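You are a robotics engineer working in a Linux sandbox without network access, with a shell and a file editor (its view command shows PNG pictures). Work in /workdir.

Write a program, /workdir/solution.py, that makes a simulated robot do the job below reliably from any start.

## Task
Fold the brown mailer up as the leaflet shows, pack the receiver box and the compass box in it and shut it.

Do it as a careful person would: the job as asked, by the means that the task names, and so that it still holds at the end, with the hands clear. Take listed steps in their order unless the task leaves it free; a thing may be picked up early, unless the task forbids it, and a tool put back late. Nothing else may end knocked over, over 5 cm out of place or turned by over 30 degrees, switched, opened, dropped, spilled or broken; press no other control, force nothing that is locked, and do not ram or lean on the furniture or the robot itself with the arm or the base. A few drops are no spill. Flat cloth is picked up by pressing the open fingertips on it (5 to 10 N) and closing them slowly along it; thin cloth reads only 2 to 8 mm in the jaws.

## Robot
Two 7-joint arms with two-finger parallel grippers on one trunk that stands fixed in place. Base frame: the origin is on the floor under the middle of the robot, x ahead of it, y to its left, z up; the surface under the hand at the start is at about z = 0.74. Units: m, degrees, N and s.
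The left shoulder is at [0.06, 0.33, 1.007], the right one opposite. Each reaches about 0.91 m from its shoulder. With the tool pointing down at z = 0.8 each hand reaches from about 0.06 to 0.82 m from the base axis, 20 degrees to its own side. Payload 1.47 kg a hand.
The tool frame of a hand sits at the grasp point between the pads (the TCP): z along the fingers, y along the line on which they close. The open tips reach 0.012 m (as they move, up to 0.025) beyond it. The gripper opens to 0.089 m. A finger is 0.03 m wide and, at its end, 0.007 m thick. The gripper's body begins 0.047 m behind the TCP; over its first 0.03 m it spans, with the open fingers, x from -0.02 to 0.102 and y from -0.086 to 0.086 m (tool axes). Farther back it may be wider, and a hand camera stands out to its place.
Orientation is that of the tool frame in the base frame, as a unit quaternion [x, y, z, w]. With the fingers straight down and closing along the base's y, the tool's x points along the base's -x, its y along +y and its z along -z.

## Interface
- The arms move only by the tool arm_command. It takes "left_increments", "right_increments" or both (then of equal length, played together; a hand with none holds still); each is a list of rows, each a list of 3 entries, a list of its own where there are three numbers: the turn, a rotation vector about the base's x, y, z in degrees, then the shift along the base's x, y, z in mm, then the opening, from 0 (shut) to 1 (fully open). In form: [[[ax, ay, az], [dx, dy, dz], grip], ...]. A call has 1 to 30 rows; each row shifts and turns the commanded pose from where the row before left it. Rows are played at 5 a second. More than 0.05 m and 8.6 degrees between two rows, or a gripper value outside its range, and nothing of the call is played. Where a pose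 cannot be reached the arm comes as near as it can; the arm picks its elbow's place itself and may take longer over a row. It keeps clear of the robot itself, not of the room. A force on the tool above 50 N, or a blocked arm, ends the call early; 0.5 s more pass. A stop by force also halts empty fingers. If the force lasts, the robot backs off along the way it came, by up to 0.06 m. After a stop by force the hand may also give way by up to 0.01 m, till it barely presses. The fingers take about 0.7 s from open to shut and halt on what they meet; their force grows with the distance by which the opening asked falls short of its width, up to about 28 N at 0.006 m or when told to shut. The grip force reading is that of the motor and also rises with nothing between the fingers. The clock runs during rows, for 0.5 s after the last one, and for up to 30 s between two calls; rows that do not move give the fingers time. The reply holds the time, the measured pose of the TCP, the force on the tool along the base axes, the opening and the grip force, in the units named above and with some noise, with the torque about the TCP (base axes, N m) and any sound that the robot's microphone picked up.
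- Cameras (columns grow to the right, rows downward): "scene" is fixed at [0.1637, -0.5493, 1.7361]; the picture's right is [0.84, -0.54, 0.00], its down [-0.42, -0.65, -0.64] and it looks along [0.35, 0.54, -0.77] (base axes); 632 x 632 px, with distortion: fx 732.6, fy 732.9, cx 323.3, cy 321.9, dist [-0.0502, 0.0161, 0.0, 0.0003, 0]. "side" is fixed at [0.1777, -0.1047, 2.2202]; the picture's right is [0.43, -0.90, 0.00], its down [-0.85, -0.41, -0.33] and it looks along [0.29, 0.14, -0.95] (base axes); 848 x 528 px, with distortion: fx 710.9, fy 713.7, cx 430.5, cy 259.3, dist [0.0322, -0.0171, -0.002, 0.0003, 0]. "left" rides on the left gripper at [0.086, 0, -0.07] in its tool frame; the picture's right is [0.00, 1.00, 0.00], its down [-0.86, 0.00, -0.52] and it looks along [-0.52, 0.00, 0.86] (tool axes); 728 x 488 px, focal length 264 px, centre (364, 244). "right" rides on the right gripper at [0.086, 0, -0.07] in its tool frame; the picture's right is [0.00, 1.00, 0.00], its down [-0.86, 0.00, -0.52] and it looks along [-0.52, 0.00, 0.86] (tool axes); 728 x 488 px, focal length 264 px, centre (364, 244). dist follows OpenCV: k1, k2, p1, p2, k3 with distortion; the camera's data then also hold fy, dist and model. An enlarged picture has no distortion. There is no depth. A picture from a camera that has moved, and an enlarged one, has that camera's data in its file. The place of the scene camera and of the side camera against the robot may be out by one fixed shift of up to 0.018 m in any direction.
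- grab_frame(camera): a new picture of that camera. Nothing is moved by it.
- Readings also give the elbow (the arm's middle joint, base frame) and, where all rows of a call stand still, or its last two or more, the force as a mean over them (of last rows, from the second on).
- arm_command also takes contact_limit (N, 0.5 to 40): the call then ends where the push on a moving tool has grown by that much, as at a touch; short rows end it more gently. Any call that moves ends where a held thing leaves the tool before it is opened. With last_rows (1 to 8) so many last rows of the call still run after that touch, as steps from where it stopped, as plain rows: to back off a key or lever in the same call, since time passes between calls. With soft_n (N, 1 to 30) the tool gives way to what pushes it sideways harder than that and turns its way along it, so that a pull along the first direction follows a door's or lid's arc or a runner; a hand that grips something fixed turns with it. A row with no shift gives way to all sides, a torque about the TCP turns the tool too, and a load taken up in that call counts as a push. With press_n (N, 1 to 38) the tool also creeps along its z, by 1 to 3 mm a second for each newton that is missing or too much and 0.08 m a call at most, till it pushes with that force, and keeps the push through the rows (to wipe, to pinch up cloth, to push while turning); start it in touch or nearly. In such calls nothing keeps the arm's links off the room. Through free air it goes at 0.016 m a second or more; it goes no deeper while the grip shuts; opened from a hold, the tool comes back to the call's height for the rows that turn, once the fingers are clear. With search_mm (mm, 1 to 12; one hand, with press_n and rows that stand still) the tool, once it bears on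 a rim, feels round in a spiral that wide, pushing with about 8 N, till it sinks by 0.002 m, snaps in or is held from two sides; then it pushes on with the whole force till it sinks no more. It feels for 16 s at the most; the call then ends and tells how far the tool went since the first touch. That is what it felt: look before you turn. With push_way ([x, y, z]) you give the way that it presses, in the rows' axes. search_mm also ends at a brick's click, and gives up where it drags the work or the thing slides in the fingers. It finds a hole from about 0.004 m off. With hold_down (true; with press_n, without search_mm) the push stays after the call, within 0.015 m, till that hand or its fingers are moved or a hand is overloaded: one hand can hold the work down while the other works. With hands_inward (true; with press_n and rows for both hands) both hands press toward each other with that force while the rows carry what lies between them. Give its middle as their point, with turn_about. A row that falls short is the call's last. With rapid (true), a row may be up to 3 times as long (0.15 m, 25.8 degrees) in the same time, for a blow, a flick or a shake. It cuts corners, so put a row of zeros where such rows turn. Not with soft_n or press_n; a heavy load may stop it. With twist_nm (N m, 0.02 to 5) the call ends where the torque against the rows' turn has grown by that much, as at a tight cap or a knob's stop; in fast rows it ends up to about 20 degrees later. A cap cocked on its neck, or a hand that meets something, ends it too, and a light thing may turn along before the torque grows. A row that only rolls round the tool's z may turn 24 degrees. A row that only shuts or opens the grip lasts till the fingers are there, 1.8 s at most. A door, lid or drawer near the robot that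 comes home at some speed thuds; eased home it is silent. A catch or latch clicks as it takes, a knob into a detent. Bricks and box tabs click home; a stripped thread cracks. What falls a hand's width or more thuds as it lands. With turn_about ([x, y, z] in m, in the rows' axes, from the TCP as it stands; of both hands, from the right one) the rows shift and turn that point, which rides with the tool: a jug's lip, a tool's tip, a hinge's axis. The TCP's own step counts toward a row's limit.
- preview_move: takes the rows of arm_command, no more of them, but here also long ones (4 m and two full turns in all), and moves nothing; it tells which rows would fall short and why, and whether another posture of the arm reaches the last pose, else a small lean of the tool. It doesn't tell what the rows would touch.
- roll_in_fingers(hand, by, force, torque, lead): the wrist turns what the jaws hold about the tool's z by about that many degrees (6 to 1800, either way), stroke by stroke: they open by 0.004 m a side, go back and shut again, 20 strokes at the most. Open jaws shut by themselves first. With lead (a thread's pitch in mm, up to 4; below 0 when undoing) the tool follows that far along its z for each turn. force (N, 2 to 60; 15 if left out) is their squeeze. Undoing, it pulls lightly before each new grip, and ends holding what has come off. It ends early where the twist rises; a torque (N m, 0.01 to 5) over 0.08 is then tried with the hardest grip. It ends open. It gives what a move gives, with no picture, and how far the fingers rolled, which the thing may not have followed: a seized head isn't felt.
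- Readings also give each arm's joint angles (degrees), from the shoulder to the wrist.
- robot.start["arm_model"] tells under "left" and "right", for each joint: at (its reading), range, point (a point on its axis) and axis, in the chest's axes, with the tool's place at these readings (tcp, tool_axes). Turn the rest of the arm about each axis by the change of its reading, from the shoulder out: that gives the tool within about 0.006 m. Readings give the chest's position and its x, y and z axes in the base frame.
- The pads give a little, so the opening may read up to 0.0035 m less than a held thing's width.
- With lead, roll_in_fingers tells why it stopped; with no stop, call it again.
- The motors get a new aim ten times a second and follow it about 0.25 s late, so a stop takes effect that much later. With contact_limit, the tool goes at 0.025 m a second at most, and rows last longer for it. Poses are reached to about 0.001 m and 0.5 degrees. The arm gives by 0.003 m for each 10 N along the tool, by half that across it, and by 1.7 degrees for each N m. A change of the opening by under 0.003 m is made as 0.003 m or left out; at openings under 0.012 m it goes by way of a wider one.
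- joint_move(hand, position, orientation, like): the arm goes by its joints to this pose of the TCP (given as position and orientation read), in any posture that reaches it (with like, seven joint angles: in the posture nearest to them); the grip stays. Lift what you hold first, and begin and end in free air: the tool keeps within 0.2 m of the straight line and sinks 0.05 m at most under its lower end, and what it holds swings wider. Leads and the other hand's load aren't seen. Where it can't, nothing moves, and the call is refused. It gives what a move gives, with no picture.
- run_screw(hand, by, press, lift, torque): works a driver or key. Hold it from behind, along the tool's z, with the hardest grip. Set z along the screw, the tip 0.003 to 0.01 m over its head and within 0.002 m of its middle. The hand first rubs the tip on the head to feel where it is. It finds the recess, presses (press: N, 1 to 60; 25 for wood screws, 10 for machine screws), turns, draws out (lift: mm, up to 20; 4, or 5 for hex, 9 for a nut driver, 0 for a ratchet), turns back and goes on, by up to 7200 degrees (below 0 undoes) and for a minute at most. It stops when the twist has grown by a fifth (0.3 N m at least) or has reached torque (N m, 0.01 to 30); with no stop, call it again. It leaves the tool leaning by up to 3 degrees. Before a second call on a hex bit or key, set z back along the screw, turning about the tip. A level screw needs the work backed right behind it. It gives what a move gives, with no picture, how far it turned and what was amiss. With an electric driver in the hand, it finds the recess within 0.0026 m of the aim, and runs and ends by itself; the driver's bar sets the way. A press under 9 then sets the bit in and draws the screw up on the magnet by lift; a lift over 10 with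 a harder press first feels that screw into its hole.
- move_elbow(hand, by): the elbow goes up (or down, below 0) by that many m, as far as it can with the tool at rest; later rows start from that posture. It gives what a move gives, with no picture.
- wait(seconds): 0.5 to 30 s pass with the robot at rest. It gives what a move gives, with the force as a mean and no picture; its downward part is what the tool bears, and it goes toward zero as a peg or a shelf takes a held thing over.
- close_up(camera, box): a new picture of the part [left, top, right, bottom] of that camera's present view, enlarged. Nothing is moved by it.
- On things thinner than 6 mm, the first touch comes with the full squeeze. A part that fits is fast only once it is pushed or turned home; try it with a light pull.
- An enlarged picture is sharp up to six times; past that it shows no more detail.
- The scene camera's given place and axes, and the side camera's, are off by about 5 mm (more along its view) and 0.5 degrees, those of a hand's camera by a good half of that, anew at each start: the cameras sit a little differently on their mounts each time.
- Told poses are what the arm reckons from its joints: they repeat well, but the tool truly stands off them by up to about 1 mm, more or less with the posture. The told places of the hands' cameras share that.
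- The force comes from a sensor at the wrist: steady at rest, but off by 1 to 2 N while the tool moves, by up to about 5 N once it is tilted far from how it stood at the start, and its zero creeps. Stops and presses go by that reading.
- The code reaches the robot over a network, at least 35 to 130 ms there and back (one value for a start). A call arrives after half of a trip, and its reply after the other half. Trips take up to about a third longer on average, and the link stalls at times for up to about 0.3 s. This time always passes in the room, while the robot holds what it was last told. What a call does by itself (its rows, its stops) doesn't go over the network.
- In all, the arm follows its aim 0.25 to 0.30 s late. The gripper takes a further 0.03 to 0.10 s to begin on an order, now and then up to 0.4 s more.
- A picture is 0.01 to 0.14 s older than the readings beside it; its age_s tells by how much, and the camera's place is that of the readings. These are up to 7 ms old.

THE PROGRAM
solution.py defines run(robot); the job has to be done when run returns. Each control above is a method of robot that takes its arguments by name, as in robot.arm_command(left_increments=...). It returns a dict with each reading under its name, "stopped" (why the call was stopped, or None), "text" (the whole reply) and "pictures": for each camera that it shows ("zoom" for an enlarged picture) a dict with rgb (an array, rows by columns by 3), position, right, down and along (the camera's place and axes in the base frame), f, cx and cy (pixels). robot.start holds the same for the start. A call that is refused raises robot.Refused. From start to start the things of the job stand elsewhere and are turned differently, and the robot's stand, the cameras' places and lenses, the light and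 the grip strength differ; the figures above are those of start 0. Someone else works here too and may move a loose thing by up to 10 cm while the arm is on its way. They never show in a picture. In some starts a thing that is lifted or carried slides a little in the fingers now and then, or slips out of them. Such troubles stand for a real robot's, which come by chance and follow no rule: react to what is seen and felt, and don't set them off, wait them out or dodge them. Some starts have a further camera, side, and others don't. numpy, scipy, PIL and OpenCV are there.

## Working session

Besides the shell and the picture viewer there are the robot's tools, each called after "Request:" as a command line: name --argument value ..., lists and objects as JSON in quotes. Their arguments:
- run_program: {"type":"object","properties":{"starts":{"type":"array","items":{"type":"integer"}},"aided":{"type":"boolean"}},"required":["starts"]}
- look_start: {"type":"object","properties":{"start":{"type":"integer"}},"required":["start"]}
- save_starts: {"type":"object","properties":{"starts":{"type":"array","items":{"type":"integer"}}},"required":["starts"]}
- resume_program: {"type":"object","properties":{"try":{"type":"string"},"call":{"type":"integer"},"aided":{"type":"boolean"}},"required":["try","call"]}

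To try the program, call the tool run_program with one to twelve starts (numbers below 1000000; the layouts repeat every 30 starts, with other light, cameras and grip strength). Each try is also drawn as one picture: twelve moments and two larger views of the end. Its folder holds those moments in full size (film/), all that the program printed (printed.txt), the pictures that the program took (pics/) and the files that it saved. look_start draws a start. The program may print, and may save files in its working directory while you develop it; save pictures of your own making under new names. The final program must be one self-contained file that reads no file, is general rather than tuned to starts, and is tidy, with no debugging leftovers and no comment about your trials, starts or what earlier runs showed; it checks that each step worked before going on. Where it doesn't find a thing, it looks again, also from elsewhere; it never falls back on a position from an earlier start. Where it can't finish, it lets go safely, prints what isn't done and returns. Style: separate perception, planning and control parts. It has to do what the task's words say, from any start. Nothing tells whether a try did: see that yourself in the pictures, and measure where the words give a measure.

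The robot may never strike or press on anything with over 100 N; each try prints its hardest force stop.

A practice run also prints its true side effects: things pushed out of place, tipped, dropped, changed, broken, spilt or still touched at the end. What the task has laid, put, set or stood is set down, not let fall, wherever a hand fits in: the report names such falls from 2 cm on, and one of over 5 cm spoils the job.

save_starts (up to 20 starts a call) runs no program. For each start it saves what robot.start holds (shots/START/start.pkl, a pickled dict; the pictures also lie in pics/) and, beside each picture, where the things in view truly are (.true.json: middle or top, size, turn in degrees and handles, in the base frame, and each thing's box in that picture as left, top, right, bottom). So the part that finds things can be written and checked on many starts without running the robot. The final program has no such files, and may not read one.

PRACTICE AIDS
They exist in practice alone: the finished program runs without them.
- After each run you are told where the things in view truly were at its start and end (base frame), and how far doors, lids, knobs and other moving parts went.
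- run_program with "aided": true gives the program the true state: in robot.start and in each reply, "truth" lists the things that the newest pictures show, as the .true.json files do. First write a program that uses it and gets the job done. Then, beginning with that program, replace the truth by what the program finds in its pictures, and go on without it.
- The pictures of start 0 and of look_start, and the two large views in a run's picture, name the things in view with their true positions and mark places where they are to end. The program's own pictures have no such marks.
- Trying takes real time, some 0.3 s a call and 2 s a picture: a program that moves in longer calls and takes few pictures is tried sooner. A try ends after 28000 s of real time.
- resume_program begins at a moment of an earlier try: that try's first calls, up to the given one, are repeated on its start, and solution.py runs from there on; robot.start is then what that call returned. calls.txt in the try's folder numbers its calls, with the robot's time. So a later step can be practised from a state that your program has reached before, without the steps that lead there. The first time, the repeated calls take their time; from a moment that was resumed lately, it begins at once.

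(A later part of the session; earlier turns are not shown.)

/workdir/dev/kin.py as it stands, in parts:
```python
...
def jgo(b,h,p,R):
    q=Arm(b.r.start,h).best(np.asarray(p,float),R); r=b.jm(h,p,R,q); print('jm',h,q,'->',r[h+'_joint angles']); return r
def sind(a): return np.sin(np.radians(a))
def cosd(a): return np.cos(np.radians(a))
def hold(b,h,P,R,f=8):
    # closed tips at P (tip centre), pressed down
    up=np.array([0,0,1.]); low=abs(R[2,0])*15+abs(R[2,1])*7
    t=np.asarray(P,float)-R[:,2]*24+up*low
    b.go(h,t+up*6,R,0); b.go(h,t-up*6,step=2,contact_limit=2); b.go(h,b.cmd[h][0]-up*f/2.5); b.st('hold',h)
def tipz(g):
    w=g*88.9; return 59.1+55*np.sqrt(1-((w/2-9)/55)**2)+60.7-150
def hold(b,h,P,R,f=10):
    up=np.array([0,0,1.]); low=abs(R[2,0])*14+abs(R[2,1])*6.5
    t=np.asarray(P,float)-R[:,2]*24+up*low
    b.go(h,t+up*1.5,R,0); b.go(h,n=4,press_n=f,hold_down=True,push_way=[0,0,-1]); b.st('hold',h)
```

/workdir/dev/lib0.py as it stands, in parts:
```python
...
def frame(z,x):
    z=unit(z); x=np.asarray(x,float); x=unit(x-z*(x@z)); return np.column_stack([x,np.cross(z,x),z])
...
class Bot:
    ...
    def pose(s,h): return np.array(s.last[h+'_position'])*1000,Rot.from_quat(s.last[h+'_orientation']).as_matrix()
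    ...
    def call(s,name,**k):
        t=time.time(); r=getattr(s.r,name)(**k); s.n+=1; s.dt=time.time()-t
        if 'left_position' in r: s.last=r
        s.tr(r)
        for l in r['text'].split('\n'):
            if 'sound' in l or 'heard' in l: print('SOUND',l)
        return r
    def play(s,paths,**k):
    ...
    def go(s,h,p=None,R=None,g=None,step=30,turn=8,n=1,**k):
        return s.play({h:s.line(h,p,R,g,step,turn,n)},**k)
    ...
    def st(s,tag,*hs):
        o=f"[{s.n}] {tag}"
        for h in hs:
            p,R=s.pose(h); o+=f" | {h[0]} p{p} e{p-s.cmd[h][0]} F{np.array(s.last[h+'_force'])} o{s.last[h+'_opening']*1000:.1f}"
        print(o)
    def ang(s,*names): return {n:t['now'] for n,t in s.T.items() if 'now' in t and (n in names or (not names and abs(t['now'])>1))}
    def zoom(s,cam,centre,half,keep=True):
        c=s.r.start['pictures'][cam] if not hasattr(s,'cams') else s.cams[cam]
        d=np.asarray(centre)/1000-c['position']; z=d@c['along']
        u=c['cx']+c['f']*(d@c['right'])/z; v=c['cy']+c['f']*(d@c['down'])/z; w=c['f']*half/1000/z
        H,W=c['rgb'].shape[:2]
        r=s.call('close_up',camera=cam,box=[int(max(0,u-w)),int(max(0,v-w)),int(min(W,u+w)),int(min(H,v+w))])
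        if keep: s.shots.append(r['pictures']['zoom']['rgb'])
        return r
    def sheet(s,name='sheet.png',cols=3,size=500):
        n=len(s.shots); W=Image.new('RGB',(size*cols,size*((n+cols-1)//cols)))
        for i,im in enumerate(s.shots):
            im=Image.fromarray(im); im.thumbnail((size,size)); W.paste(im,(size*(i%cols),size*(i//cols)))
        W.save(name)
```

```bash
cd /workdir; sed -n 5,10p runs/008_start4/printed.txt; cat > dev/e1.py <<'E'
def run(robot):
    b=Bot(robot)
    RL=frame([0,-sind(30),-cosd(30)],[0,1,0])
    jgo(b,'left',[495,100,860],RL)
    hold(b,'left',[495,72,743],RL,15)
    RR=frame([0,0,-1],[1,0,0])
    jgo(b,'right',[465,-100,860],RR)
    for name,t,g,pre,push in (('outer',0,0,1.5,2.5),('outer',-4,0,1.5,2.5),('outer',4,0,1.5,2.5),('outer',0,0,.5,2.5),('outer',0,0,3,4),('outer',-10,0,1.5,2.5),('outer',0,0.2,1.5,2.5),('pad',3,0.9,1.5,2.5),('pad',3,0.9,3,4),('pad',6,0.9,3,4)):
        RR=frame([0,sind(t),-cosd(t)],[1,0,0])
        K=np.array([0,-6.5-g*44.45 if name=='outer' else g*44.45,tipz(g)])
        def at(pt): return np.asarray(pt)-RR@K
        b.go('right',at([465,-52,760]),RR,g,n=3); b.go('right',at([465,-50,737]),RR,step=3,contact_limit=2) if 0 else None
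        b.go('right',at([465,-50,740+max(0,6.5*sind(t))-pre]),RR,n=4); F0=np.array(b.last['right_force']); p0=b.pose('right')[0]
        b.go('right',b.cmd['right'][0]+[0,5+push,0],n=5); F1=np.array(b.last['right_force']); p1=b.pose('right')[0]
        b.go('right',b.cmd['right'][0]+[0,0.5,pre+8],n=5); F2=np.array(b.last['right_force'])
        print(name,t,g,pre,push,'|',F0,(p0+RR@K)[1:],'|',F1,(p1+RR@K)[1:],'|',F2,b.ang(),b.T['brown mailer']['centre'])
        b.go('right',b.cmd['right'][0]+[0,-10,0])
E
cat dev/lib0.py dev/kin.py dev/e1.py > solution.py
```

```text
[8] y-46 | r p[464.7 -51.9 764.7] e[-0.3  0.6  0.4] F[ 0.1 -0.7  0.1] o0.0
[9] y-44.5 | r p[464.9 -51.7 764.6] e[-0.1 -0.7  0.3] F[-0.6 -2.  -0.1] o0.0
[10] y-43.5 | r p[465.  -51.5 764.4] e[ 0.  -1.5  0.1] F[-1.1 -4.3  0.9] o0.0
[10]  | l p[496.4 130.  764.7] e[ 0.3 -0.2  0. ] F[-3.2  2.3 12.5] o0.0
[0.496, 0.07, 0.741]
[11] a3 {'front wall': 1.1} | r p[464.9 -51.4 766.6] e[-0.1 -1.5 -0.7] F[-0.7 -4.  -0.7] o0.0
```

Request:
resume_program --try "runs/009_start4" --call 0 --aided true

```text
refused: call: 1 to 73 in that try
```

Request:
run_program --starts '[4]' --aided true

```text
start 4: the program ran to its end; ended at 79 s after 54 calls; force stops 0; side effects: dx mailer is still touched; picture: runs/010_start4/film.png
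truly, at the start (base frame, m): brown mailer middle [0.495, 0.07, 0.741], turned 0.0 degrees; receiver box middle [0.524, 0.414, 0.748], turned -170.0 degrees; brown mailer inside top [0.495, 0.074, 0.743], turned 0.0 degrees; compass box middle [0.507, -0.2, 0.748], turned 0.0 degrees; brown mailer front wall middle [0.495, -0.016, 0.741], turned to 0.0 degrees (shut 90.0, open 0.0); brown mailer left front ear middle [0.38, -0.015, 0.741], turned to -0.0 degrees (shut 90.0, open 0.0); brown mailer right front ear middle [0.61, -0.014, 0.741], turned to -0.0 degrees (shut 90.0, open 0.0); brown mailer left outer wall middle [0.372, 0.07, 0.741], turned to -0.0 degrees (shut 90.0, open 0.0); brown mailer left lid wing middle [0.391, 0.241, 0.741], turned to 0.0 degrees (shut 90.0, open 0.0); brown mailer left wall top middle [0.339, 0.07, 0.741], turned to -0.0 degrees (shut 90.0, open 0.0); brown mailer left back ear middle [0.38, 0.155, 0.741], turned to 0.0 degrees (shut 90.0, open 0.0); brown mailer lid middle [0.495, 0.241, 0.741], turned to -0.0 degrees (shut 90.0, open 0.0); brown mailer back wall middle [0.495, 0.156, 0.741], turned to -0.0 degrees (shut 90.0, open 0.0); brown mailer left inner wall middle [0.307, 0.07, 0.741], turned to -0.0 degrees (shut 90.0, open 0.0); brown mailer right outer wall middle [0.618, 0.07, 0.741], turned to -0.0 degrees (shut 90.0, open 0.0); brown mailer tuck flap middle [0.495, 0.321, 0.741], turned to -0.0 degrees (shut 90.0, open 0.0)
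truly, at the end (base frame, m): brown mailer middle [0.497, 0.07, 0.741], turned 0.0 degrees; receiver box middle [0.524, 0.414, 0.748], turned -170.0 degrees; brown mailer inside top [0.497, 0.074, 0.743], turned 0.0 degrees; compass box middle [0.507, -0.2, 0.748], turned 0.0 degrees; brown mailer front wall middle [0.496, -0.016, 0.742], turned to 0.3 degrees (shut 90.0, open 0.0); brown mailer back wall middle [0.497, 0.156, 0.741], turned to 0.0 degrees (shut 90.0, open 0.0); brown mailer left front ear middle [0.381, -0.014, 0.742], turned to -0.0 degrees (shut 90.0, open 0.0); brown mailer left outer wall middle [0.374, 0.071, 0.741], turned to 0.0 degrees (shut 90.0, open 0.0); brown mailer right outer wall middle [0.62, 0.069, 0.741], turned to 0.0 degrees (shut 90.0, open 0.0); brown mailer right back ear middle [0.612, 0.154, 0.742], turned to 0.0 degrees (shut 90.0, open 0.0); brown mailer left back ear middle [0.382, 0.155, 0.742], turned to 0.0 degrees (shut 90.0, open 0.0); brown mailer right front ear middle [0.611, -0.015, 0.742], turned to -0.0 degrees (shut 90.0, open 0.0); brown mailer left wall top middle [0.341, 0.071, 0.742], turned to -0.0 degrees (shut 90.0, open 0.0); brown mailer right wall top middle [0.653, 0.069, 0.742], turned to -0.0 degrees (shut 90.0, open 0.0); brown mailer lid middle [0.498, 0.241, 0.742], turned to -0.0 degrees (shut 90.0, open 0.0); brown mailer left inner wall middle [0.309, 0.071, 0.741], turned to -0.0 degrees (shut 90.0, open 0.0)
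truly, parts that move: brown mailer front wall turns from 90 (shut) to 0 (open) degrees: 0 at the start, 0 to 6.2 on the way, 0.3 at the end; brown mailer left front ear turns from 90 (shut) to 0 (open) degrees: -0 at the start, -0 to -0 on the way, -0 at the end; brown mailer right front ear turns from 90 (shut) to 0 (open) degrees: -0 at the start, -0 to -0 on the way, -0 at the end; brown mailer left outer wall turns from 90 (shut) to 0 (open) degrees: -0 at the start, -0 to -0 on the way, 0 at the end; brown mailer left lid wing turns from 90 (shut) to 0 (open) degrees: 0 at the start, 0 to 0 on the way, 0 at the end; brown mailer left wall top turns from 90 (shut) to 0 (open) degrees: -0 at the start, -0 to -0 on the way, -0 at the end; brown mailer left back ear turns from 90 (shut) to 0 (open) degrees: 0 at the start, 0 to 0 on the way, 0 at the end; brown mailer lid turns from 90 (shut) to 0 (open) degrees: -0 at the start, -0 to -0 on the way, -0 at the end
jm left [ 17.6   8.9   1.5 129.4  45.8  40.8  73.8] -> [22.1, 9.0, -3.1, 129.2, 46.3, 41.4, 73.5]
[3] hold | l p[496.2  83.3 770.9] e[0. 0. 0.] F[-5.6  2.2 16.4] o0.0
jm right [ 29.8   7.6  -0.2 126.7   0.   45.7  29.6] -> [27.5, 7.6, 2.1, 126.7, -0.2, 45.8, 29.9]
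outer 0 0 1.5 2.5 | [-0.9 -1.   4.1] [-50.1 739.9] | [-1.2 -5.3  5.8] [-45.4 740. ] | [ 0.3  0.  -0.2] {} [0.496, 0.07, 0.741]
outer -4 0 1.5 2.5 | [-1.  -1.3  4.2] [-50.4 739.8] | [-1.  -5.5  5.1] [-45.4 739.8] | [ 1.2 -3.6 -1.6] {'front wall': 5.5} [0.496, 0.07, 0.741]
outer 4 0 1.5 2.5 | [-2.5 -2.3  6.3] [-50.4 740.8] | [ 0.1 -5.3  6.4] [-45.1 740.9] | [ 0.2 -0.2 -0.3] {} [0.496, 0.07, 0.741]
outer 0 0 0.5 2.5 | [-0.3 -0.1  2.5] [-49.3 740.3] | [-0.1 -5.   4.5] [-45.1 740. ] | [ 1.3 -3.8 -1.6] {'front wall': 4.9} [0.496, 0.07, 0.741]
outer 0 0 3 4 | [-2.6 -2.4  8.1] [-50.5 740. ] | [-1.9 -8.  10.1] [-45.2 739.9] | [ 1.8 -4.7 -1.4] {'front wall': 5.6} [0.496, 0.07, 0.741]
outer -10 0 1.5 2.5 | [-1.8 -1.6  4. ] [-49.7 739.5] | [-0.2 -6.5  6.1] [-45.3 739.3] | [ 1.1 -4.3 -1.6] {'front wall': 5.6} [0.496, 0.07, 0.741]
outer 0 0.2 1.5 2.5 | [-2.2 -1.5  5.6] [-49.6 740.2] | [-0.8 -5.1  4.8] [-45.1 740.1] | [ 0.2 -0.2 -0.3] {} [0.497, 0.07, 0.741]
pad 3 0.9 1.5 2.5 | [-0.6 -1.   3. ] [-49.2 739.9] | [-0.4 -3.6  4.2] [-44.5 739.7] | [ 0.7 -3.1 -1.2] {'front wall': 4.7} [0.497, 0.07, 0.741]
pad 3 0.9 3 4 | [-1.7 -1.1  5.9] [-49.3 739.8] | [-1.  -5.9  6.7] [-43.9 739.2] | [ 1.5 -4.7 -1.6] {'front wall': 5.5} [0.497, 0.07, 0.741]
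pad 6 0.9 3 4 | [-2.1 -1.5  6.5] [-49.8 739.9] | [-1.  -5.9  6.7] [-43.7 739.4] | [ 1.1 -5.2 -1.6] {'front wall': 6.2} [0.497, 0.07, 0.741]
```

```bash
cd /workdir; cat > dev/e1.py <<'E'
def run(robot):
    b=Bot(robot)
    RL=frame([0,-sind(30),-cosd(30)],[0,1,0])
    jgo(b,'left',[495,100,860],RL)
    hold(b,'left',[495,76,743],RL,15)
    RR=frame([0,0,-1],[1,0,0])
    jgo(b,'right',[465,-100,860],RR)
    H=np.array([465,70-56.5,741.5]); L=58.7
    K=np.array([0,-6.5,24]); z0=738.5
    RR=frame([0,sind(-6),-cosd(-6)],[1,0,0])
    def at(pt): return np.asarray(pt)-RR@K
    b.go('right',at([465,-52,750]),RR,0); b.go('right',at([465,-50,z0]),RR,n=2)
    b.go('right',at([465,-42.5,z0]),n=4); b.st('','right')
    for a in (6,10,15,20,30,40):
        l=L-2.5; RR=frame([0,sind(a*.7-6),-cosd(a*.7-6)],[1,0,0])
        b.go('right',at([465,H[1]-l*cosd(a),z0+l*sind(a)*(1 if a<25 else 0.9)]),RR,step=2); b.st(f'a{a} {b.ang()}','right')
    for a in (50,60,75,90,105,120,135):
        RR=frame([0,sind(min(a-25,50)),-cosd(min(a-25,50))],[1,0,0])
        pt=lambda a:H+48*np.array([0,-cosd(a),sind(a)])+1.5*np.array([0,-sind(a),-cosd(a)])
        b.go('right',at(pt(a)),RR,step=3,turn=3); b.call('wait',seconds=.5); b.st(f'a{a} {b.ang()}','right')
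        if a in (60,90,120,135):
            b.zoom('scene',[480,20,790],130)
            for k in (10,20,30,40):
                b.go('right',at(pt(a-k)),step=3,n=4); print(' back',k,b.ang('front wall'),b.last['right_force'])
            b.call('wait',seconds=5); print('  later',b.ang('front wall'))
            b.go('right',at(pt(a-20)),step=3); b.go('right',at(pt(a)),step=3)
    b.go('right',at(pt(100)),step=5);b.go('right',at(pt(70)),step=5)
    for k in range(3): b.call('wait',seconds=15); print(b.ang())
    b.sheet()
E
cat dev/lib0.py dev/kin.py dev/e1.py > solution.py
```

```text
(no output)
```

Request:
run_program --starts '[4]' --aided true

```text
start 4: the program ran to its end; ended at 150 s after 64 calls; force stops 0; side effects: dx mailer is still touched; picture: runs/011_start4/film.png
truly, at the start (base frame, m): brown mailer middle [0.495, 0.07, 0.741], turned 0.0 degrees; receiver box middle [0.524, 0.414, 0.748], turned -170.0 degrees; brown mailer inside top [0.495, 0.074, 0.743], turned 0.0 degrees; compass box middle [0.507, -0.2, 0.748], turned 0.0 degrees; brown mailer front wall middle [0.495, -0.016, 0.741], turned to 0.0 degrees (shut 90.0, open 0.0); brown mailer left front ear middle [0.38, -0.015, 0.741], turned to -0.0 degrees (shut 90.0, open 0.0); brown mailer right front ear middle [0.61, -0.014, 0.741], turned to -0.0 degrees (shut 90.0, open 0.0); brown mailer left outer wall middle [0.372, 0.07, 0.741], turned to -0.0 degrees (shut 90.0, open 0.0); brown mailer left lid wing middle [0.391, 0.241, 0.741], turned to 0.0 degrees (shut 90.0, open 0.0); brown mailer left wall top middle [0.339, 0.07, 0.741], turned to -0.0 degrees (shut 90.0, open 0.0); brown mailer left back ear middle [0.38, 0.155, 0.741], turned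 to 0.0 degrees (shut 90.0, open 0.0); brown mailer lid middle [0.495, 0.241, 0.741], turned to -0.0 degrees (shut 90.0, open 0.0); brown mailer back wall middle [0.495, 0.156, 0.741], turned to -0.0 degrees (shut 90.0, open 0.0); brown mailer left inner wall middle [0.307, 0.07, 0.741], turned to -0.0 degrees (shut 90.0, open 0.0); brown mailer right outer wall middle [0.618, 0.07, 0.741], turned to -0.0 degrees (shut 90.0, open 0.0); brown mailer tuck flap middle [0.495, 0.321, 0.741], turned to -0.0 degrees (shut 90.0, open 0.0)
truly, at the end (base frame, m): brown mailer middle [0.497, 0.069, 0.741], turned 0.0 degrees; receiver box middle [0.524, 0.414, 0.748], turned -170.0 degrees; brown mailer inside top [0.497, 0.073, 0.743], turned 0.0 degrees; compass box middle [0.507, -0.2, 0.748], turned 0.0 degrees; brown mailer front wall middle [0.497, -0.016, 0.742], turned to 0.1 degrees (shut 90.0, open 0.0); brown mailer back wall middle [0.497, 0.155, 0.741], turned to 0.0 degrees (shut 90.0, open 0.0); brown mailer left front ear middle [0.382, -0.015, 0.742], turned to -0.0 degrees (shut 90.0, open 0.0); brown mailer right outer wall middle [0.62, 0.069, 0.741], turned to 0.0 degrees (shut 90.0, open 0.0); brown mailer left outer wall middle [0.374, 0.069, 0.741], turned to 0.0 degrees (shut 90.0, open 0.0); brown mailer right back ear middle [0.612, 0.154, 0.741], turned to 0.0 degrees (shut 90.0, open 0.0); brown mailer left back ear middle [0.382, 0.154, 0.742], turned to 0.0 degrees (shut 90.0, open 0.0); brown mailer lid middle [0.497, 0.24, 0.741], turned to -0.0 degrees (shut 90.0, open 0.0); brown mailer right front ear middle [0.612, -0.015, 0.742], turned to -0.0 degrees (shut 90.0, open 0.0); brown mailer right wall top middle [0.653, 0.069, 0.742],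 turned to -0.0 degrees (shut 90.0, open 0.0); brown mailer left wall top middle [0.341, 0.069, 0.742], turned to -0.0 degrees (shut 90.0, open 0.0); brown mailer right lid wing middle [0.601, 0.24, 0.741], turned to 0.0 degrees (shut 90.0, open 0.0)
truly, parts that move: brown mailer front wall turns from 90 (shut) to 0 (open) degrees: 0 at the start, 0 to 6.4 on the way, 0.1 at the end; brown mailer left front ear turns from 90 (shut) to 0 (open) degrees: -0 at the start, -0 to -0 on the way, -0 at the end; brown mailer right front ear turns from 90 (shut) to 0 (open) degrees: -0 at the start, -0 to -0 on the way, -0 at the end; brown mailer left outer wall turns from 90 (shut) to 0 (open) degrees: -0 at the start, -0 to -0 on the way, 0 at the end; brown mailer left lid wing turns from 90 (shut) to 0 (open) degrees: 0 at the start, 0 to 0 on the way, 0 at the end; brown mailer left wall top turns from 90 (shut) to 0 (open) degrees: -0 at the start, -0 to -0 on the way, -0 at the end; brown mailer left back ear turns from 90 (shut) to 0 (open) degrees: 0 at the start, 0 to 0 on the way, 0 at the end; brown mailer lid turns from 90 (shut) to 0 (open) degrees: -0 at the start, -0 to -0 on the way, -0 at the end
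jm left [ 17.6   8.9   1.5 129.4  45.8  40.8  73.8] -> [21.7, 9.0, -2.8, 129.2, 46.4, 41.3, 73.7]
[3] hold | l p[495.7  88.  770.9] e[0. 0. 0.] F[-5.2  3.3 16.3] o0.0
jm right [ 29.8   7.6  -0.2 126.7   0.   45.7  29.6] -> [27.6, 7.7, 2.1, 126.6, -0.3, 45.9, 29.9]
[7]  | r p[465.5 -49.1 764.4] e[ 0.5 -2.6  1.4] F[-0.6 -6.5  4.6] o0.0
[8] a6 {'front wall': 2.7} | r p[465.4 -50.6 767.2] e[ 0.4 -2.5 -1.4] F[ 1.  -4.2 -0.8] o0.0
[9] a10 {'front wall': 6.4} | r p[465.1 -51.4 771. ] e[ 0.1 -2.6 -1.1] F[ 0.7 -4.  -1.1] o0.0
[10] a15 {} | r p[465.4 -49.3 776.8] e[ 0.4 -0.2  0.3] F[ 0.2  0.2 -0.2] o0.0
[11] a20 {} | r p[465.1 -49.1 781.1] e[ 0.1 -0.   0.5] F[ 0.1  0.1 -0.3] o0.0
[12] a30 {} | r p[465.4 -48.  785.9] e[ 0.4 -0.3  0.6] F[-0.1  0.1 -0.1] o0.0
[13] a40 {} | r p[465.5 -44.3 791.5] e[0.5 0.3 0.7] F[-0.1  0.  -0.2] o0.0
[15] a50 {} | r p[465.5 -34.3 796.4] e[0.5 0.2 0.1] F[-0.2  0.   0. ] o0.0
[17] a60 {} | r p[465.6 -30.8 798.8] e[0.6 0.1 0.5] F[-0.3  0.1  0. ] o0.0
 back 10 {'front wall': 0.2} [-0.3, -0.1, 0.0]
 back 20 {'front wall': 0.2} [-0.4, 0.2, 0.0]
 back 30 {'front wall': 0.2} [-0.4, 0.1, 0.2]
 back 40 {'front wall': 0.2} [-0.3, 0.0, 0.2]
  later {'front wall': 0.2}
[27] a75 {} | r p[465.2 -22.7 798.3] e[0.2 0.2 0.4] F[-0.4 -0.1  0.1] o0.0
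[29] a90 {} | r p[465.   -9.9 801.1] e[0.  0.7 1.2] F[-0.3 -0.4  0.1] o0.0
 back 10 {'front wall': 0.2} [-0.5, -0.1, 0.1]
 back 20 {'front wall': 0.2} [-0.4, -0.2, 0.2]
 back 30 {'front wall': 0.2} [-0.4, -0.1, 0.2]
 back 40 {'front wall': 0.2} [-0.5, 0.0, 0.3]
  later {'front wall': 0.2}
[39] a105 {} | r p[465.4   2.3 800.5] e[0.4 0.4 1.8] F[-0.6 -0.2  0.1] o0.0
[41] a120 {} | r p[465.5  13.8 796.4] e[0.5 0.2 2.1] F[-0.5 -0.2  0.1] o0.0
 back 10 {'front wall': 0.2} [-0.5, 0.0, 0.0]
 back 20 {'front wall': 0.2} [-0.5, 0.0, 0.1]
 back 30 {'front wall': 0.2} [-0.5, 0.2, -0.1]
 back 40 {'front wall': 0.2} [-0.5, 0.2, 0.0]
  later {'front wall': 0.2}
[51] a135 {} | r p[465.2  24.  787.9] e[0.2 0.2 1. ] F[-0.4 -0.1  0.3] o0.0
 back 10 {'front wall': 0.1} [-0.5, 0.2, 0.1]
 back 20 {'front wall': 0.1} [-0.4, 0.1, -0.1]
 back 30 {'front wall': 0.1} [-0.5, 0.1, 0.1]
 back 40 {'front wall': 0.1} [-0.5, 0.0, -0.1]
  later {'front wall': 0.1}
{}
{}
{}
```

```bash
cd /workdir; cat > dev/e1.py <<'E'
def run(robot):
    b=Bot(robot)
    RL=frame([0,-sind(30),-cosd(30)],[0,1,0])
    jgo(b,'left',[495,100,860],RL)
    hold(b,'left',[495,80,743],RL,20)
    RR=frame([0,0,-1],[1,0,0])
    jgo(b,'right',[440,-100,860],RR)
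    L=58.7
    for name,t,g,pre,push,amax in (('outer',-8,0,1.5,4,12),('pad',3,0.9,2,4,12),('outer',-8,0,1.5,5,18),('pad',3,0.9,2,5,18),('outer',-8,0,1.5,5,30),('pad',3,0.9,2,5,30),('pad',3,0.9,2,5,45)):
        H=np.array([440,b.T['brown mailer']['centre'][1]*1000-56.5,741.5])
        a0=b.T['front wall']['now']
        RR=frame([0,sind(t),-cosd(t)],[1,0,0])
        K=np.array([0,-6.5-g*44.45 if name=='outer' else g*44.45,tipz(g)])
        def at(pt): return np.asarray(pt)-RR@K
        z0=740+max(0,6.5*sind(t))-pre
        b.go('right',at([440,-62,780]),RR,g,n=3)
        b.go('right',at([440,-50,z0]),RR,n=4)
        b.go('right',at([440,H[1]-L+push,z0]),n=5); F1=np.array(b.last['right_force'])
        P=[]
        for a in np.arange(2,amax+1,2):
            l=L-push
            P.append((at([440,H[1]-l*cosd(a),z0+(L+1)*sind(a)+min(1,a/4)*pre]),RR,g))
        b.play({'right':P}); F2=np.array(b.last['right_force']); A=b.ang()
        b.call('wait',seconds=2); F3=np.array(b.last['right_force']); A3=b.ang()
        b.go('right',b.cmd['right'][0]+[0,-15,0],n=4)
        print(name,t,g,pre,push,amax,'|',F1,'|',F2,A,'|',F3,A3,'| rel',b.ang(),b.T['brown mailer']['centre'])
        b.go('right',at([440,-62,780]))
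E
cat dev/lib0.py dev/kin.py dev/e1.py > solution.py
```

```text
(no output)
```

Request:
run_program --starts '[4]' --aided true

```text
start 4: the program ran to its end; ended at 95 s after 53 calls; force stops 0; side effects: dx mailer is still touched; picture: runs/012_start4/film.png
truly, at the start (base frame, m): brown mailer middle [0.495, 0.07, 0.741], turned 0.0 degrees; receiver box middle [0.524, 0.414, 0.748], turned -170.0 degrees; brown mailer inside top [0.495, 0.074, 0.743], turned 0.0 degrees; compass box middle [0.507, -0.2, 0.748], turned 0.0 degrees; brown mailer front wall middle [0.495, -0.016, 0.741], turned to 0.0 degrees (shut 90.0, open 0.0); brown mailer left front ear middle [0.38, -0.015, 0.741], turned to -0.0 degrees (shut 90.0, open 0.0); brown mailer right front ear middle [0.61, -0.014, 0.741], turned to -0.0 degrees (shut 90.0, open 0.0); brown mailer left outer wall middle [0.372, 0.07, 0.741], turned to -0.0 degrees (shut 90.0, open 0.0); brown mailer left lid wing middle [0.391, 0.241, 0.741], turned to 0.0 degrees (shut 90.0, open 0.0); brown mailer left wall top middle [0.339, 0.07, 0.741], turned to -0.0 degrees (shut 90.0, open 0.0); brown mailer left back ear middle [0.38, 0.155, 0.741], turned to 0.0 degrees (shut 90.0, open 0.0); brown mailer lid middle [0.495, 0.241, 0.741], turned to -0.0 degrees (shut 90.0, open 0.0); brown mailer back wall middle [0.495, 0.156, 0.741], turned to -0.0 degrees (shut 90.0, open 0.0); brown mailer left inner wall middle [0.307, 0.07, 0.741], turned to -0.0 degrees (shut 90.0, open 0.0); brown mailer right outer wall middle [0.618, 0.07, 0.741], turned to -0.0 degrees (shut 90.0, open 0.0); brown mailer tuck flap middle [0.495, 0.321, 0.741], turned to -0.0 degrees (shut 90.0, open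 0.0)
truly, at the end (base frame, m): brown mailer middle [0.497, 0.07, 0.741], turned -1.0 degrees; receiver box middle [0.524, 0.414, 0.748], turned -170.0 degrees; brown mailer inside top [0.497, 0.074, 0.743], turned -1.0 degrees; compass box middle [0.507, -0.2, 0.748], turned 0.0 degrees; brown mailer back wall middle [0.498, 0.156, 0.741], turned to 0.0 degrees (shut 90.0, open 0.0); brown mailer front wall middle [0.496, -0.016, 0.741], turned to 0.0 degrees (shut 90.0, open 0.0); brown mailer left front ear middle [0.381, -0.013, 0.742], turned to 0.0 degrees (shut 90.0, open 0.0); brown mailer right outer wall middle [0.62, 0.069, 0.741], turned to 0.0 degrees (shut 90.0, open 0.0); brown mailer left outer wall middle [0.374, 0.071, 0.741], turned to 0.0 degrees (shut 90.0, open 0.0); brown mailer right back ear middle [0.613, 0.154, 0.742], turned to 0.0 degrees (shut 90.0, open 0.0); brown mailer left back ear middle [0.383, 0.156, 0.742], turned to 0.0 degrees (shut 90.0, open 0.0); brown mailer left wall top middle [0.341, 0.072, 0.742], turned to -0.0 degrees (shut 90.0, open 0.0); brown mailer lid middle [0.499, 0.241, 0.742], turned to -0.0 degrees (shut 90.0, open 0.0); brown mailer right front ear middle [0.611, -0.016, 0.741], turned to 0.0 degrees (shut 90.0, open 0.0); brown mailer right wall top middle [0.653, 0.069, 0.742], turned to -0.0 degrees (shut 90.0, open 0.0); brown mailer left inner wall middle [0.309, 0.072, 0.741], turned to -0.0 degrees (shut 90.0, open 0.0)
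truly, parts that move: brown mailer front wall turns from 90 (shut) to 0 (open) degrees: 0 at the start, 0 to 0.7 on the way, 0 at the end; brown mailer left front ear turns from 90 (shut) to 0 (open) degrees: -0 at the start, -0 to -0 on the way, 0 at the end; brown mailer right front ear turns from 90 (shut) to 0 (open) degrees: -0 at the start, -0 to -0 on the way, 0 at the end; brown mailer left outer wall turns from 90 (shut) to 0 (open) degrees: -0 at the start, -0 to -0 on the way, 0 at the end; brown mailer left lid wing turns from 90 (shut) to 0 (open) degrees: 0 at the start, 0 to 0 on the way, 0 at the end; brown mailer left wall top turns from 90 (shut) to 0 (open) degrees: -0 at the start, -0 to -0 on the way, -0 at the end; brown mailer left back ear turns from 90 (shut) to 0 (open) degrees: 0 at the start, 0 to 0 on the way, 0 at the end; brown mailer lid turns from 90 (shut) to 0 (open) degrees: -0 at the start, -0 to -0 on the way, -0 at the end
jm left [ 17.6   8.9   1.5 129.4  45.8  40.8  73.8] -> [22.1, 9.0, -3.1, 129.2, 46.3, 41.4, 73.5]
[3] hold | l p[496.   91.1 770.8] e[0. 0. 0.] F[-6.6  2.8 20.4] o0.0
jm right [ 31.1   3.9   0.1 131.4  -0.   44.7  31.2] -> [26.0, 3.9, 5.3, 131.4, -0.7, 44.8, 31.7]
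outer -8 0 1.5 4 12 | [-0.4 -7.5  6.7] | [ 0.5 -0.2 -0.2] {} | [ 0.3  0.  -0.3] {} | rel {} [0.496, 0.07, 0.741]
pad 3 0.9 2 4 12 | [-1.1 -5.   5.3] | [ 0.   0.  -0.3] {} | [-0.1 -0.1 -0.3] {} | rel {} [0.496, 0.07, 0.741]
outer -8 0 1.5 5 18 | [-0.8 -7.6  7.1] | [ 0.2 -0.1 -0.3] {} | [ 0.2 -0.1 -0.3] {} | rel {} [0.497, 0.07, 0.741]
pad 3 0.9 2 5 18 | [-0.5 -7.   5.4] | [-0.2 -0.2 -0.2] {} | [-0.3 -0.1 -0.2] {} | rel {} [0.497, 0.07, 0.741]
outer -8 0 1.5 5 30 | [-0.8 -7.3  6.7] | [ 0.1 -0.3 -0.3] {} | [ 0.1 -0.1 -0.2] {} | rel {} [0.497, 0.07, 0.741]
pad 3 0.9 2 5 30 | [-0.2 -5.4  5. ] | [ 0.1 -0.1 -0.3] {} | [ 0.   0.  -0.2] {} | rel {} [0.497, 0.07, 0.741]
pad 3 0.9 2 5 45 | [-0.4 -5.4  5. ] | [ 0.   0.  -0.2] {} | [ 0.   0.  -0.2] {} | rel {} [0.497, 0.07, 0.741]
```

```bash
cd /workdir; cat >> dev/kin.py <<'E'
def hz(b,h,P,half):
    p,R=b.pose(h); d=R.T@(np.asarray(P)-p)-[86,0,-70]; z=d@[-0.5177,0,0.8556]
    u=364+264*d[1]/z; v=244+264*(d@[-0.8556,0,-0.5177])/z; w=264*half/z
    r=b.call('close_up',camera=h,box=[int(max(0,u-w)),int(max(0,v-w)),int(min(728,u+w)),int(min(488,v+w))]); im=r['pictures']['zoom']['rgb']
    b.shots.append((255*(im/255.)**0.6).astype(np.uint8)); return r
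E
cat > dev/e1.py <<'E'
def run(robot):
    b=Bot(robot)
    RL=frame([0,-sind(30),-cosd(30)],[0,1,0])
    jgo(b,'left',[495,100,860],RL)
    hold(b,'left',[495,80,743],RL,20)
    RR=frame([0,0,-1],[1,0,0])
    jgo(b,'right',[440,-100,860],RR)
    L=58.7
    for name,t,g,pre,push,x in (('outer',-8,0,1.5,4,440),('pad',3,0.9,2,4,440),('outer',-20,0,1.5,3,440),('outer',-8,0,1.5,3,465),):
        H=np.array([x,b.T['brown mailer']['centre'][1]*1000-56.5,741.5])
        RR=frame([0,sind(t),-cosd(t)],[1,0,0])
        K=np.array([0,-6.5-g*44.45 if name=='outer' else g*44.45,tipz(g)])
        def at(pt): return np.asarray(pt)-RR@K
        z0=740+max(0,6.5*sind(t))-pre
        b.go('right',at([x,-62,780]),RR,g,n=3)
        b.go('right',at([x,-50,z0]),RR,n=4); print(name,t,x)
        for dy,dz in ((-1,0),(1,0),(push,0),(push,1),(push,2),(push,3),(push,4),(push,6),(push,8),(push,11)):
            b.go('right',at([x,H[1]-L+dy,z0+dz]),n=2); p,R=b.pose('right'); print(' ',dy,dz,(p+R@K)[1:],np.array(b.last['right_force']),round(np.degrees(np.arcsin(R[1,2])),1),b.T['front wall']['now'])
            if dz in(0,4) and dy==push and t>-10: hz(b,'right',p+R@K+[10,0,4],22)
        b.go('right',b.cmd['right'][0]+[0,-15,0],n=4)
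        b.go('right',at([x,-62,780]))
    b.sheet(size=450)
E
cat dev/lib0.py dev/kin.py dev/e1.py > solution.py
```

```text
(no output)
```

Request:
run_program --starts '[4]' --aided true

```text
start 4: the program ran to its end; ended at 76 s after 66 calls; force stops 0; side effects: dx mailer is still touched; picture: runs/013_start4/film.png
truly, at the start (base frame, m): brown mailer middle [0.495, 0.07, 0.741], turned 0.0 degrees; receiver box middle [0.524, 0.414, 0.748], turned -170.0 degrees; brown mailer inside top [0.495, 0.074, 0.743], turned 0.0 degrees; compass box middle [0.507, -0.2, 0.748], turned 0.0 degrees; brown mailer front wall middle [0.495, -0.016, 0.741], turned to 0.0 degrees (shut 90.0, open 0.0); brown mailer left front ear middle [0.38, -0.015, 0.741], turned to -0.0 degrees (shut 90.0, open 0.0); brown mailer right front ear middle [0.61, -0.014, 0.741], turned to -0.0 degrees (shut 90.0, open 0.0); brown mailer left outer wall middle [0.372, 0.07, 0.741], turned to -0.0 degrees (shut 90.0, open 0.0); brown mailer left lid wing middle [0.391, 0.241, 0.741], turned to 0.0 degrees (shut 90.0, open 0.0); brown mailer left wall top middle [0.339, 0.07, 0.741], turned to -0.0 degrees (shut 90.0, open 0.0); brown mailer left back ear middle [0.38, 0.155, 0.741], turned to 0.0 degrees (shut 90.0, open 0.0); brown mailer lid middle [0.495, 0.241, 0.741], turned to -0.0 degrees (shut 90.0, open 0.0); brown mailer back wall middle [0.495, 0.156, 0.741], turned to -0.0 degrees (shut 90.0, open 0.0); brown mailer left inner wall middle [0.307, 0.07, 0.741], turned to -0.0 degrees (shut 90.0, open 0.0); brown mailer right outer wall middle [0.618, 0.07, 0.741], turned to -0.0 degrees (shut 90.0, open 0.0); brown mailer tuck flap middle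 [0.495, 0.321, 0.741], turned to -0.0 degrees (shut 90.0, open 0.0)
truly, at the end (base frame, m): brown mailer middle [0.497, 0.069, 0.741], turned 0.0 degrees; receiver box middle [0.524, 0.414, 0.748], turned -170.0 degrees; brown mailer inside top [0.497, 0.073, 0.743], turned 0.0 degrees; compass box middle [0.507, -0.2, 0.748], turned 0.0 degrees; brown mailer back wall middle [0.498, 0.156, 0.741], turned to 0.0 degrees (shut 90.0, open 0.0); brown mailer front wall middle [0.497, -0.016, 0.742], turned to 0.8 degrees (shut 90.0, open 0.0); brown mailer left front ear middle [0.382, -0.015, 0.742], turned to -0.0 degrees (shut 90.0, open 0.0); brown mailer right outer wall middle [0.62, 0.069, 0.741], turned to 0.0 degrees (shut 90.0, open 0.0); brown mailer left outer wall middle [0.374, 0.07, 0.741], turned to 0.0 degrees (shut 90.0, open 0.0); brown mailer right back ear middle [0.612, 0.154, 0.742], turned to 0.0 degrees (shut 90.0, open 0.0); brown mailer left back ear middle [0.383, 0.154, 0.742], turned to 0.0 degrees (shut 90.0, open 0.0); brown mailer lid middle [0.498, 0.24, 0.742], turned to -0.0 degrees (shut 90.0, open 0.0); brown mailer right front ear middle [0.612, -0.016, 0.742], turned to -0.0 degrees (shut 90.0, open 0.0); brown mailer right wall top middle [0.653, 0.069, 0.742], turned to -0.0 degrees (shut 90.0, open 0.0); brown mailer left wall top middle [0.341, 0.07, 0.742], turned to -0.0 degrees (shut 90.0, open 0.0); brown mailer right lid wing middle [0.601, 0.24, 0.742], turned to 0.0 degrees (shut 90.0, open 0.0)
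truly, parts that move: brown mailer front wall turns from 90 (shut) to 0 (open) degrees: 0 at the start, 0 to 4 on the way, 0.8 at the end; brown mailer left front ear turns from 90 (shut) to 0 (open) degrees: -0 at the start, -0 to -0 on the way, -0 at the end; brown mailer right front ear turns from 90 (shut) to 0 (open) degrees: -0 at the start, -0 to -0 on the way, -0 at the end; brown mailer left outer wall turns from 90 (shut) to 0 (open) degrees: -0 at the start, -0 to -0 on the way, 0 at the end; brown mailer left lid wing turns from 90 (shut) to 0 (open) degrees: 0 at the start, 0 to 0 on the way, 0 at the end; brown mailer left wall top turns from 90 (shut) to 0 (open) degrees: -0 at the start, -0 to -0 on the way, -0 at the end; brown mailer left back ear turns from 90 (shut) to 0 (open) degrees: 0 at the start, 0 to 0 on the way, 0 at the end; brown mailer lid turns from 90 (shut) to 0 (open) degrees: -0 at the start, -0 to -0 on the way, -0 at the end
jm left [ 17.6   8.9   1.5 129.4  45.8  40.8  73.8] -> [21.7, 9.0, -2.8, 129.2, 46.4, 41.3, 73.7]
[3] hold | l p[496.8  91.4 770.8] e[0. 0. 0.] F[-6.1  3.3 21.8] o0.0
jm right [ 31.1   3.9   0.1 131.4  -0.   44.7  31.2] -> [26.0, 3.9, 5.2, 131.4, -0.5, 44.8, 31.5]
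outer -8 440
  -1 0 [-48.7 739.8] [-0.6 -3.1  4.8] -8.0 0.0
  1 0 [-47.3 739.6] [-0.7 -3.   4.9] -8.0 0.0
  4 0 [-46.2 739.5] [-0.3 -4.8  5.6] -8.3 -0.0
  4 1 [-46.2 739.5] [ 0.3 -4.4  3.7] -8.3 0.0
  4 2 [-46.1 739.6] [ 1.1 -3.7  1.4] -8.3 0.1
  4 3 [-46.1 739.7] [ 1.7 -3.1 -0.5] -8.3 0.2
  4 4 [-45.8 740.9] [ 1.6 -3.1 -0.8] -8.3 1.2
  4 6 [-45.7 743.3] [ 1.5 -3.  -1.2] -8.3 3.1
  4 8 [-42.7 746.4] [ 0.2 -0.2 -0.3] -8.0 0.8
  4 11 [-42.9 748.8] [ 0.  -0.2 -0.4] -7.9 0.8
pad 3 440
  -1 0 [-48.9 740.2] [-1.2 -2.7  4.5] 2.7 0.8
  1 0 [-47.7 740. ] [-0.6 -2.8  4.6] 2.7 0.8
  4 0 [-45.  739.9] [-0.7 -3.9  5. ] 2.7 0.7
  4 1 [-45.1 740. ] [ 0.  -3.8  3.6] 2.7 0.7
  4 2 [-45.3 740.1] [ 0.9 -3.4  1.6] 2.9 0.8
  4 3 [-45.4 740.4] [ 1.3 -2.9 -0.1] 3.0 0.8
  4 4 [-45.3 740.4] [ 1.5 -2.8 -0.2] 3.1 0.8
  4 6 [-45.  742.3] [ 1.  -3.4 -1. ] 3.0 2.6
  4 8 [-45.1 743.9] [ 0.5 -3.4 -1.3] 3.0 3.6
  4 11 [-42.4 748.4] [ 0.1  0.1 -0.3] 3.2 0.6
outer -20 440
  -1 0 [-48.6 739.3] [-0.6 -3.7  5.3] -20.2 0.6
  1 0 [-46.7 739.1] [-0.3 -4.2  5.5] -20.3 0.6
  3 0 [-46.7 739.1] [-0.8 -5.9  6.3] -20.4 0.6
  3 1 [-46.6 739.1] [-0.1 -5.4  4.2] -20.4 0.6
  3 2 [-46.6 739.2] [ 0.6 -4.8  2. ] -20.4 0.6
  3 3 [-46.4 739.2] [ 1.5 -4.2 -0.3] -20.3 0.6
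  3 4 [-46.3 740.1] [ 1.6 -4.  -1. ] -20.3 1.3
  3 6 [-46.4 741.8] [ 1.6 -3.6 -1.2] -20.3 2.8
  3 8 [-46.4 743.6] [ 0.8 -3.  -1.5] -20.3 4.0
  3 11 [-43.1 749.1] [ 0.4 -0.5 -0.4] -20.0 0.7
outer -8 465
  -1 0 [-48.8 739.8] [-0.7 -3.1  4.7] -8.1 0.7
  1 0 [-46.8 739.7] [ 0.1 -2.7  4.2] -8.1 0.7
  3 0 [-46.  739.7] [-1.5 -5.3  7.2] -8.3 0.6
  3 1 [-45.8 739.7] [-0.9 -5.6  5.6] -8.3 0.6
  3 2 [-45.8 739.7] [-0.1 -4.9  3.6] -8.3 0.6
  3 3 [-45.7 739.8] [ 0.6 -4.3  1.5] -8.3 0.7
  3 4 [-45.7 739.8] [ 1.4 -3.5 -0.6] -8.3 0.7
  3 6 [-45.7 741.5] [ 0.7 -2.7 -1.1] -8.1 2.1
  3 8 [-45.7 743.9] [ 0.6 -2.6 -1.6] -8.3 3.8
  3 11 [-43.5 748.5] [ 0.1 -0.1 -0.4] -8.0 0.8
```

```bash
cd /workdir; cp $(ls -d runs/* | tail -1)/sheet.png pics/sheet.png
```

```text
(no output)
```

View /workdir/pics/sheet.png

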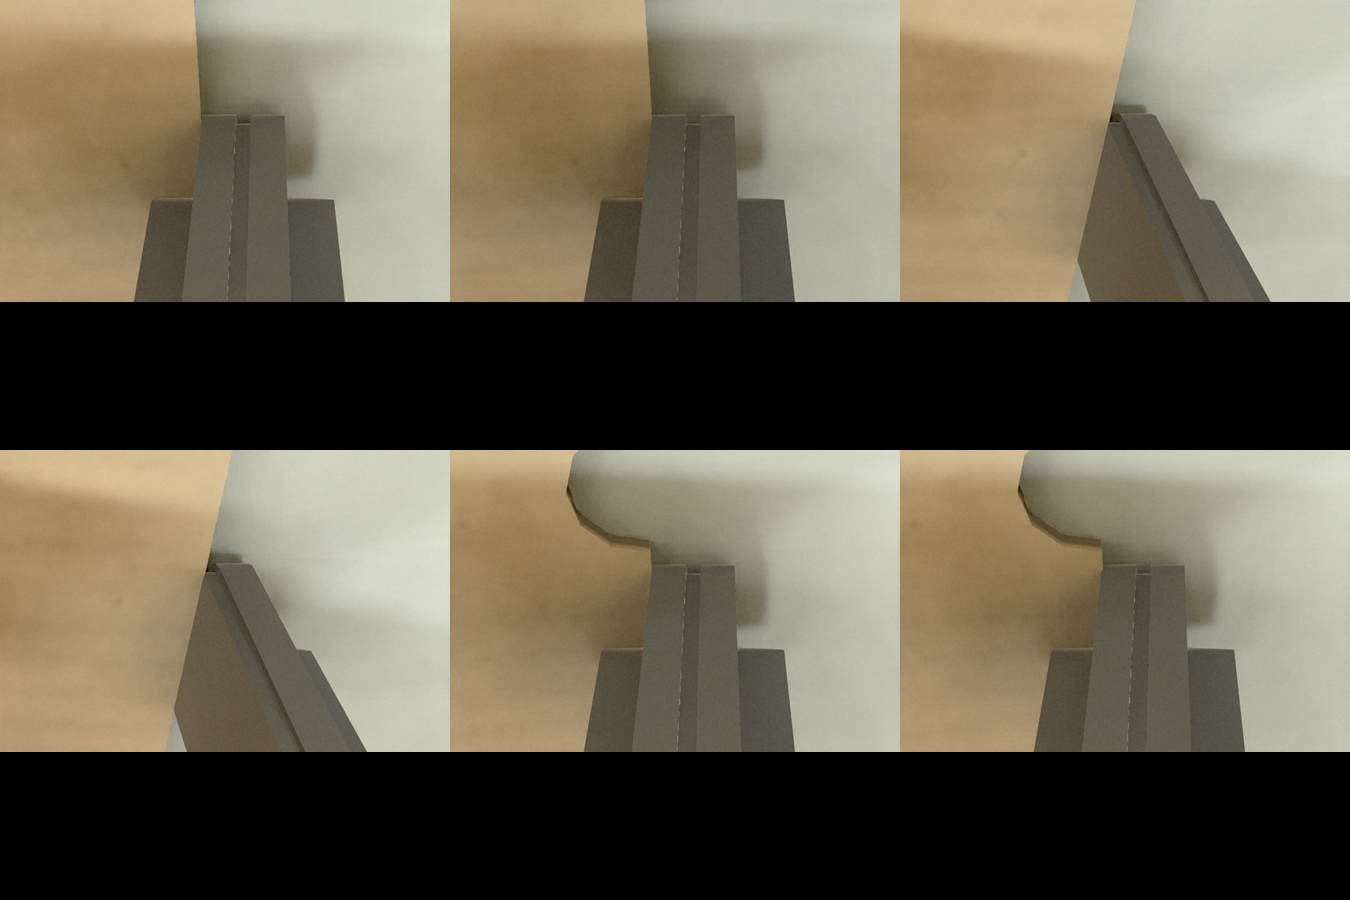

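```bash
cd /workdir; cat > dev/e1.py <<'E'
def run(robot):
    b=Bot(robot)
    RL=frame([0,-sind(30),-cosd(30)],[0,1,0])
    jgo(b,'left',[495,100,860],RL)
    hold(b,'left',[495,80,743],RL,22)
    RR=frame([0,0,-1],[1,0,0])
    jgo(b,'right',[462,-100,860],RR)
    L=58.7; x=462; g=0; t=-6; pre=1; push=10
    H=np.array([x,b.T['brown mailer']['centre'][1]*1000-56.5,741.5])
    RR=frame([0,sind(t),-cosd(t)],[1,0,0])
    K=np.array([0,-6.5,tipz(g)])
    def at(pt): return np.asarray(pt)-RR@K
    def rep(tag):
        p,R=b.pose('right'); F=np.array(b.last['right_force']); r=p+R@K-H; print(tag,r[1:],F,'tq %.3f'%((r[1]*F[2]-r[2]*F[1])/1000),b.ang(),b.T['brown mailer']['centre'])
    b.go('right',at([x,-62,780]),RR,g,n=3)
    b.go('right',at([x,-50,740-pre]),RR,n=4)
    b.go('right',at([x,H[1]-L+push,740-pre]),n=5); rep('push')
    for a in (3,6,10,15,20,25,30,40):
        l=L-push
        b.go('right',at(H+[0,-l*cosd(a),l*sind(a)-1]),step=2); rep(a)
    for a in (50,60,75,90,105,120,135):
        RR=frame([0,sind(min(a-35,50)),-cosd(min(a-35,50))],[1,0,0])
        pt=lambda a:H+48*np.array([0,-cosd(a),sind(a)])+1.5*np.array([0,-sind(a),-cosd(a)])
        b.go('right',at(pt(a)),RR,step=3,turn=3); rep(a)
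        if b.T['front wall']['now']<20: break
        if a in (60,90,120,135):
            b.zoom('scene',[480,20,790],130)
            for k in (10,20,35):
                b.go('right',at(pt(a-k)),step=3,n=4); rep(f'   back{k}')
            b.call('wait',seconds=5); print('  later',b.ang('front wall'))
            b.go('right',at(pt(a-20)),step=3); b.go('right',at(pt(a)),step=3)
    b.go('right',at(pt(100)),step=5);b.go('right',at(pt(70)),step=5)
    for k in range(3): b.call('wait',seconds=15); print(b.ang())
    b.sheet()
E
cat dev/lib0.py dev/kin.py dev/e1.py > solution.py
```

```text
(no output)
```

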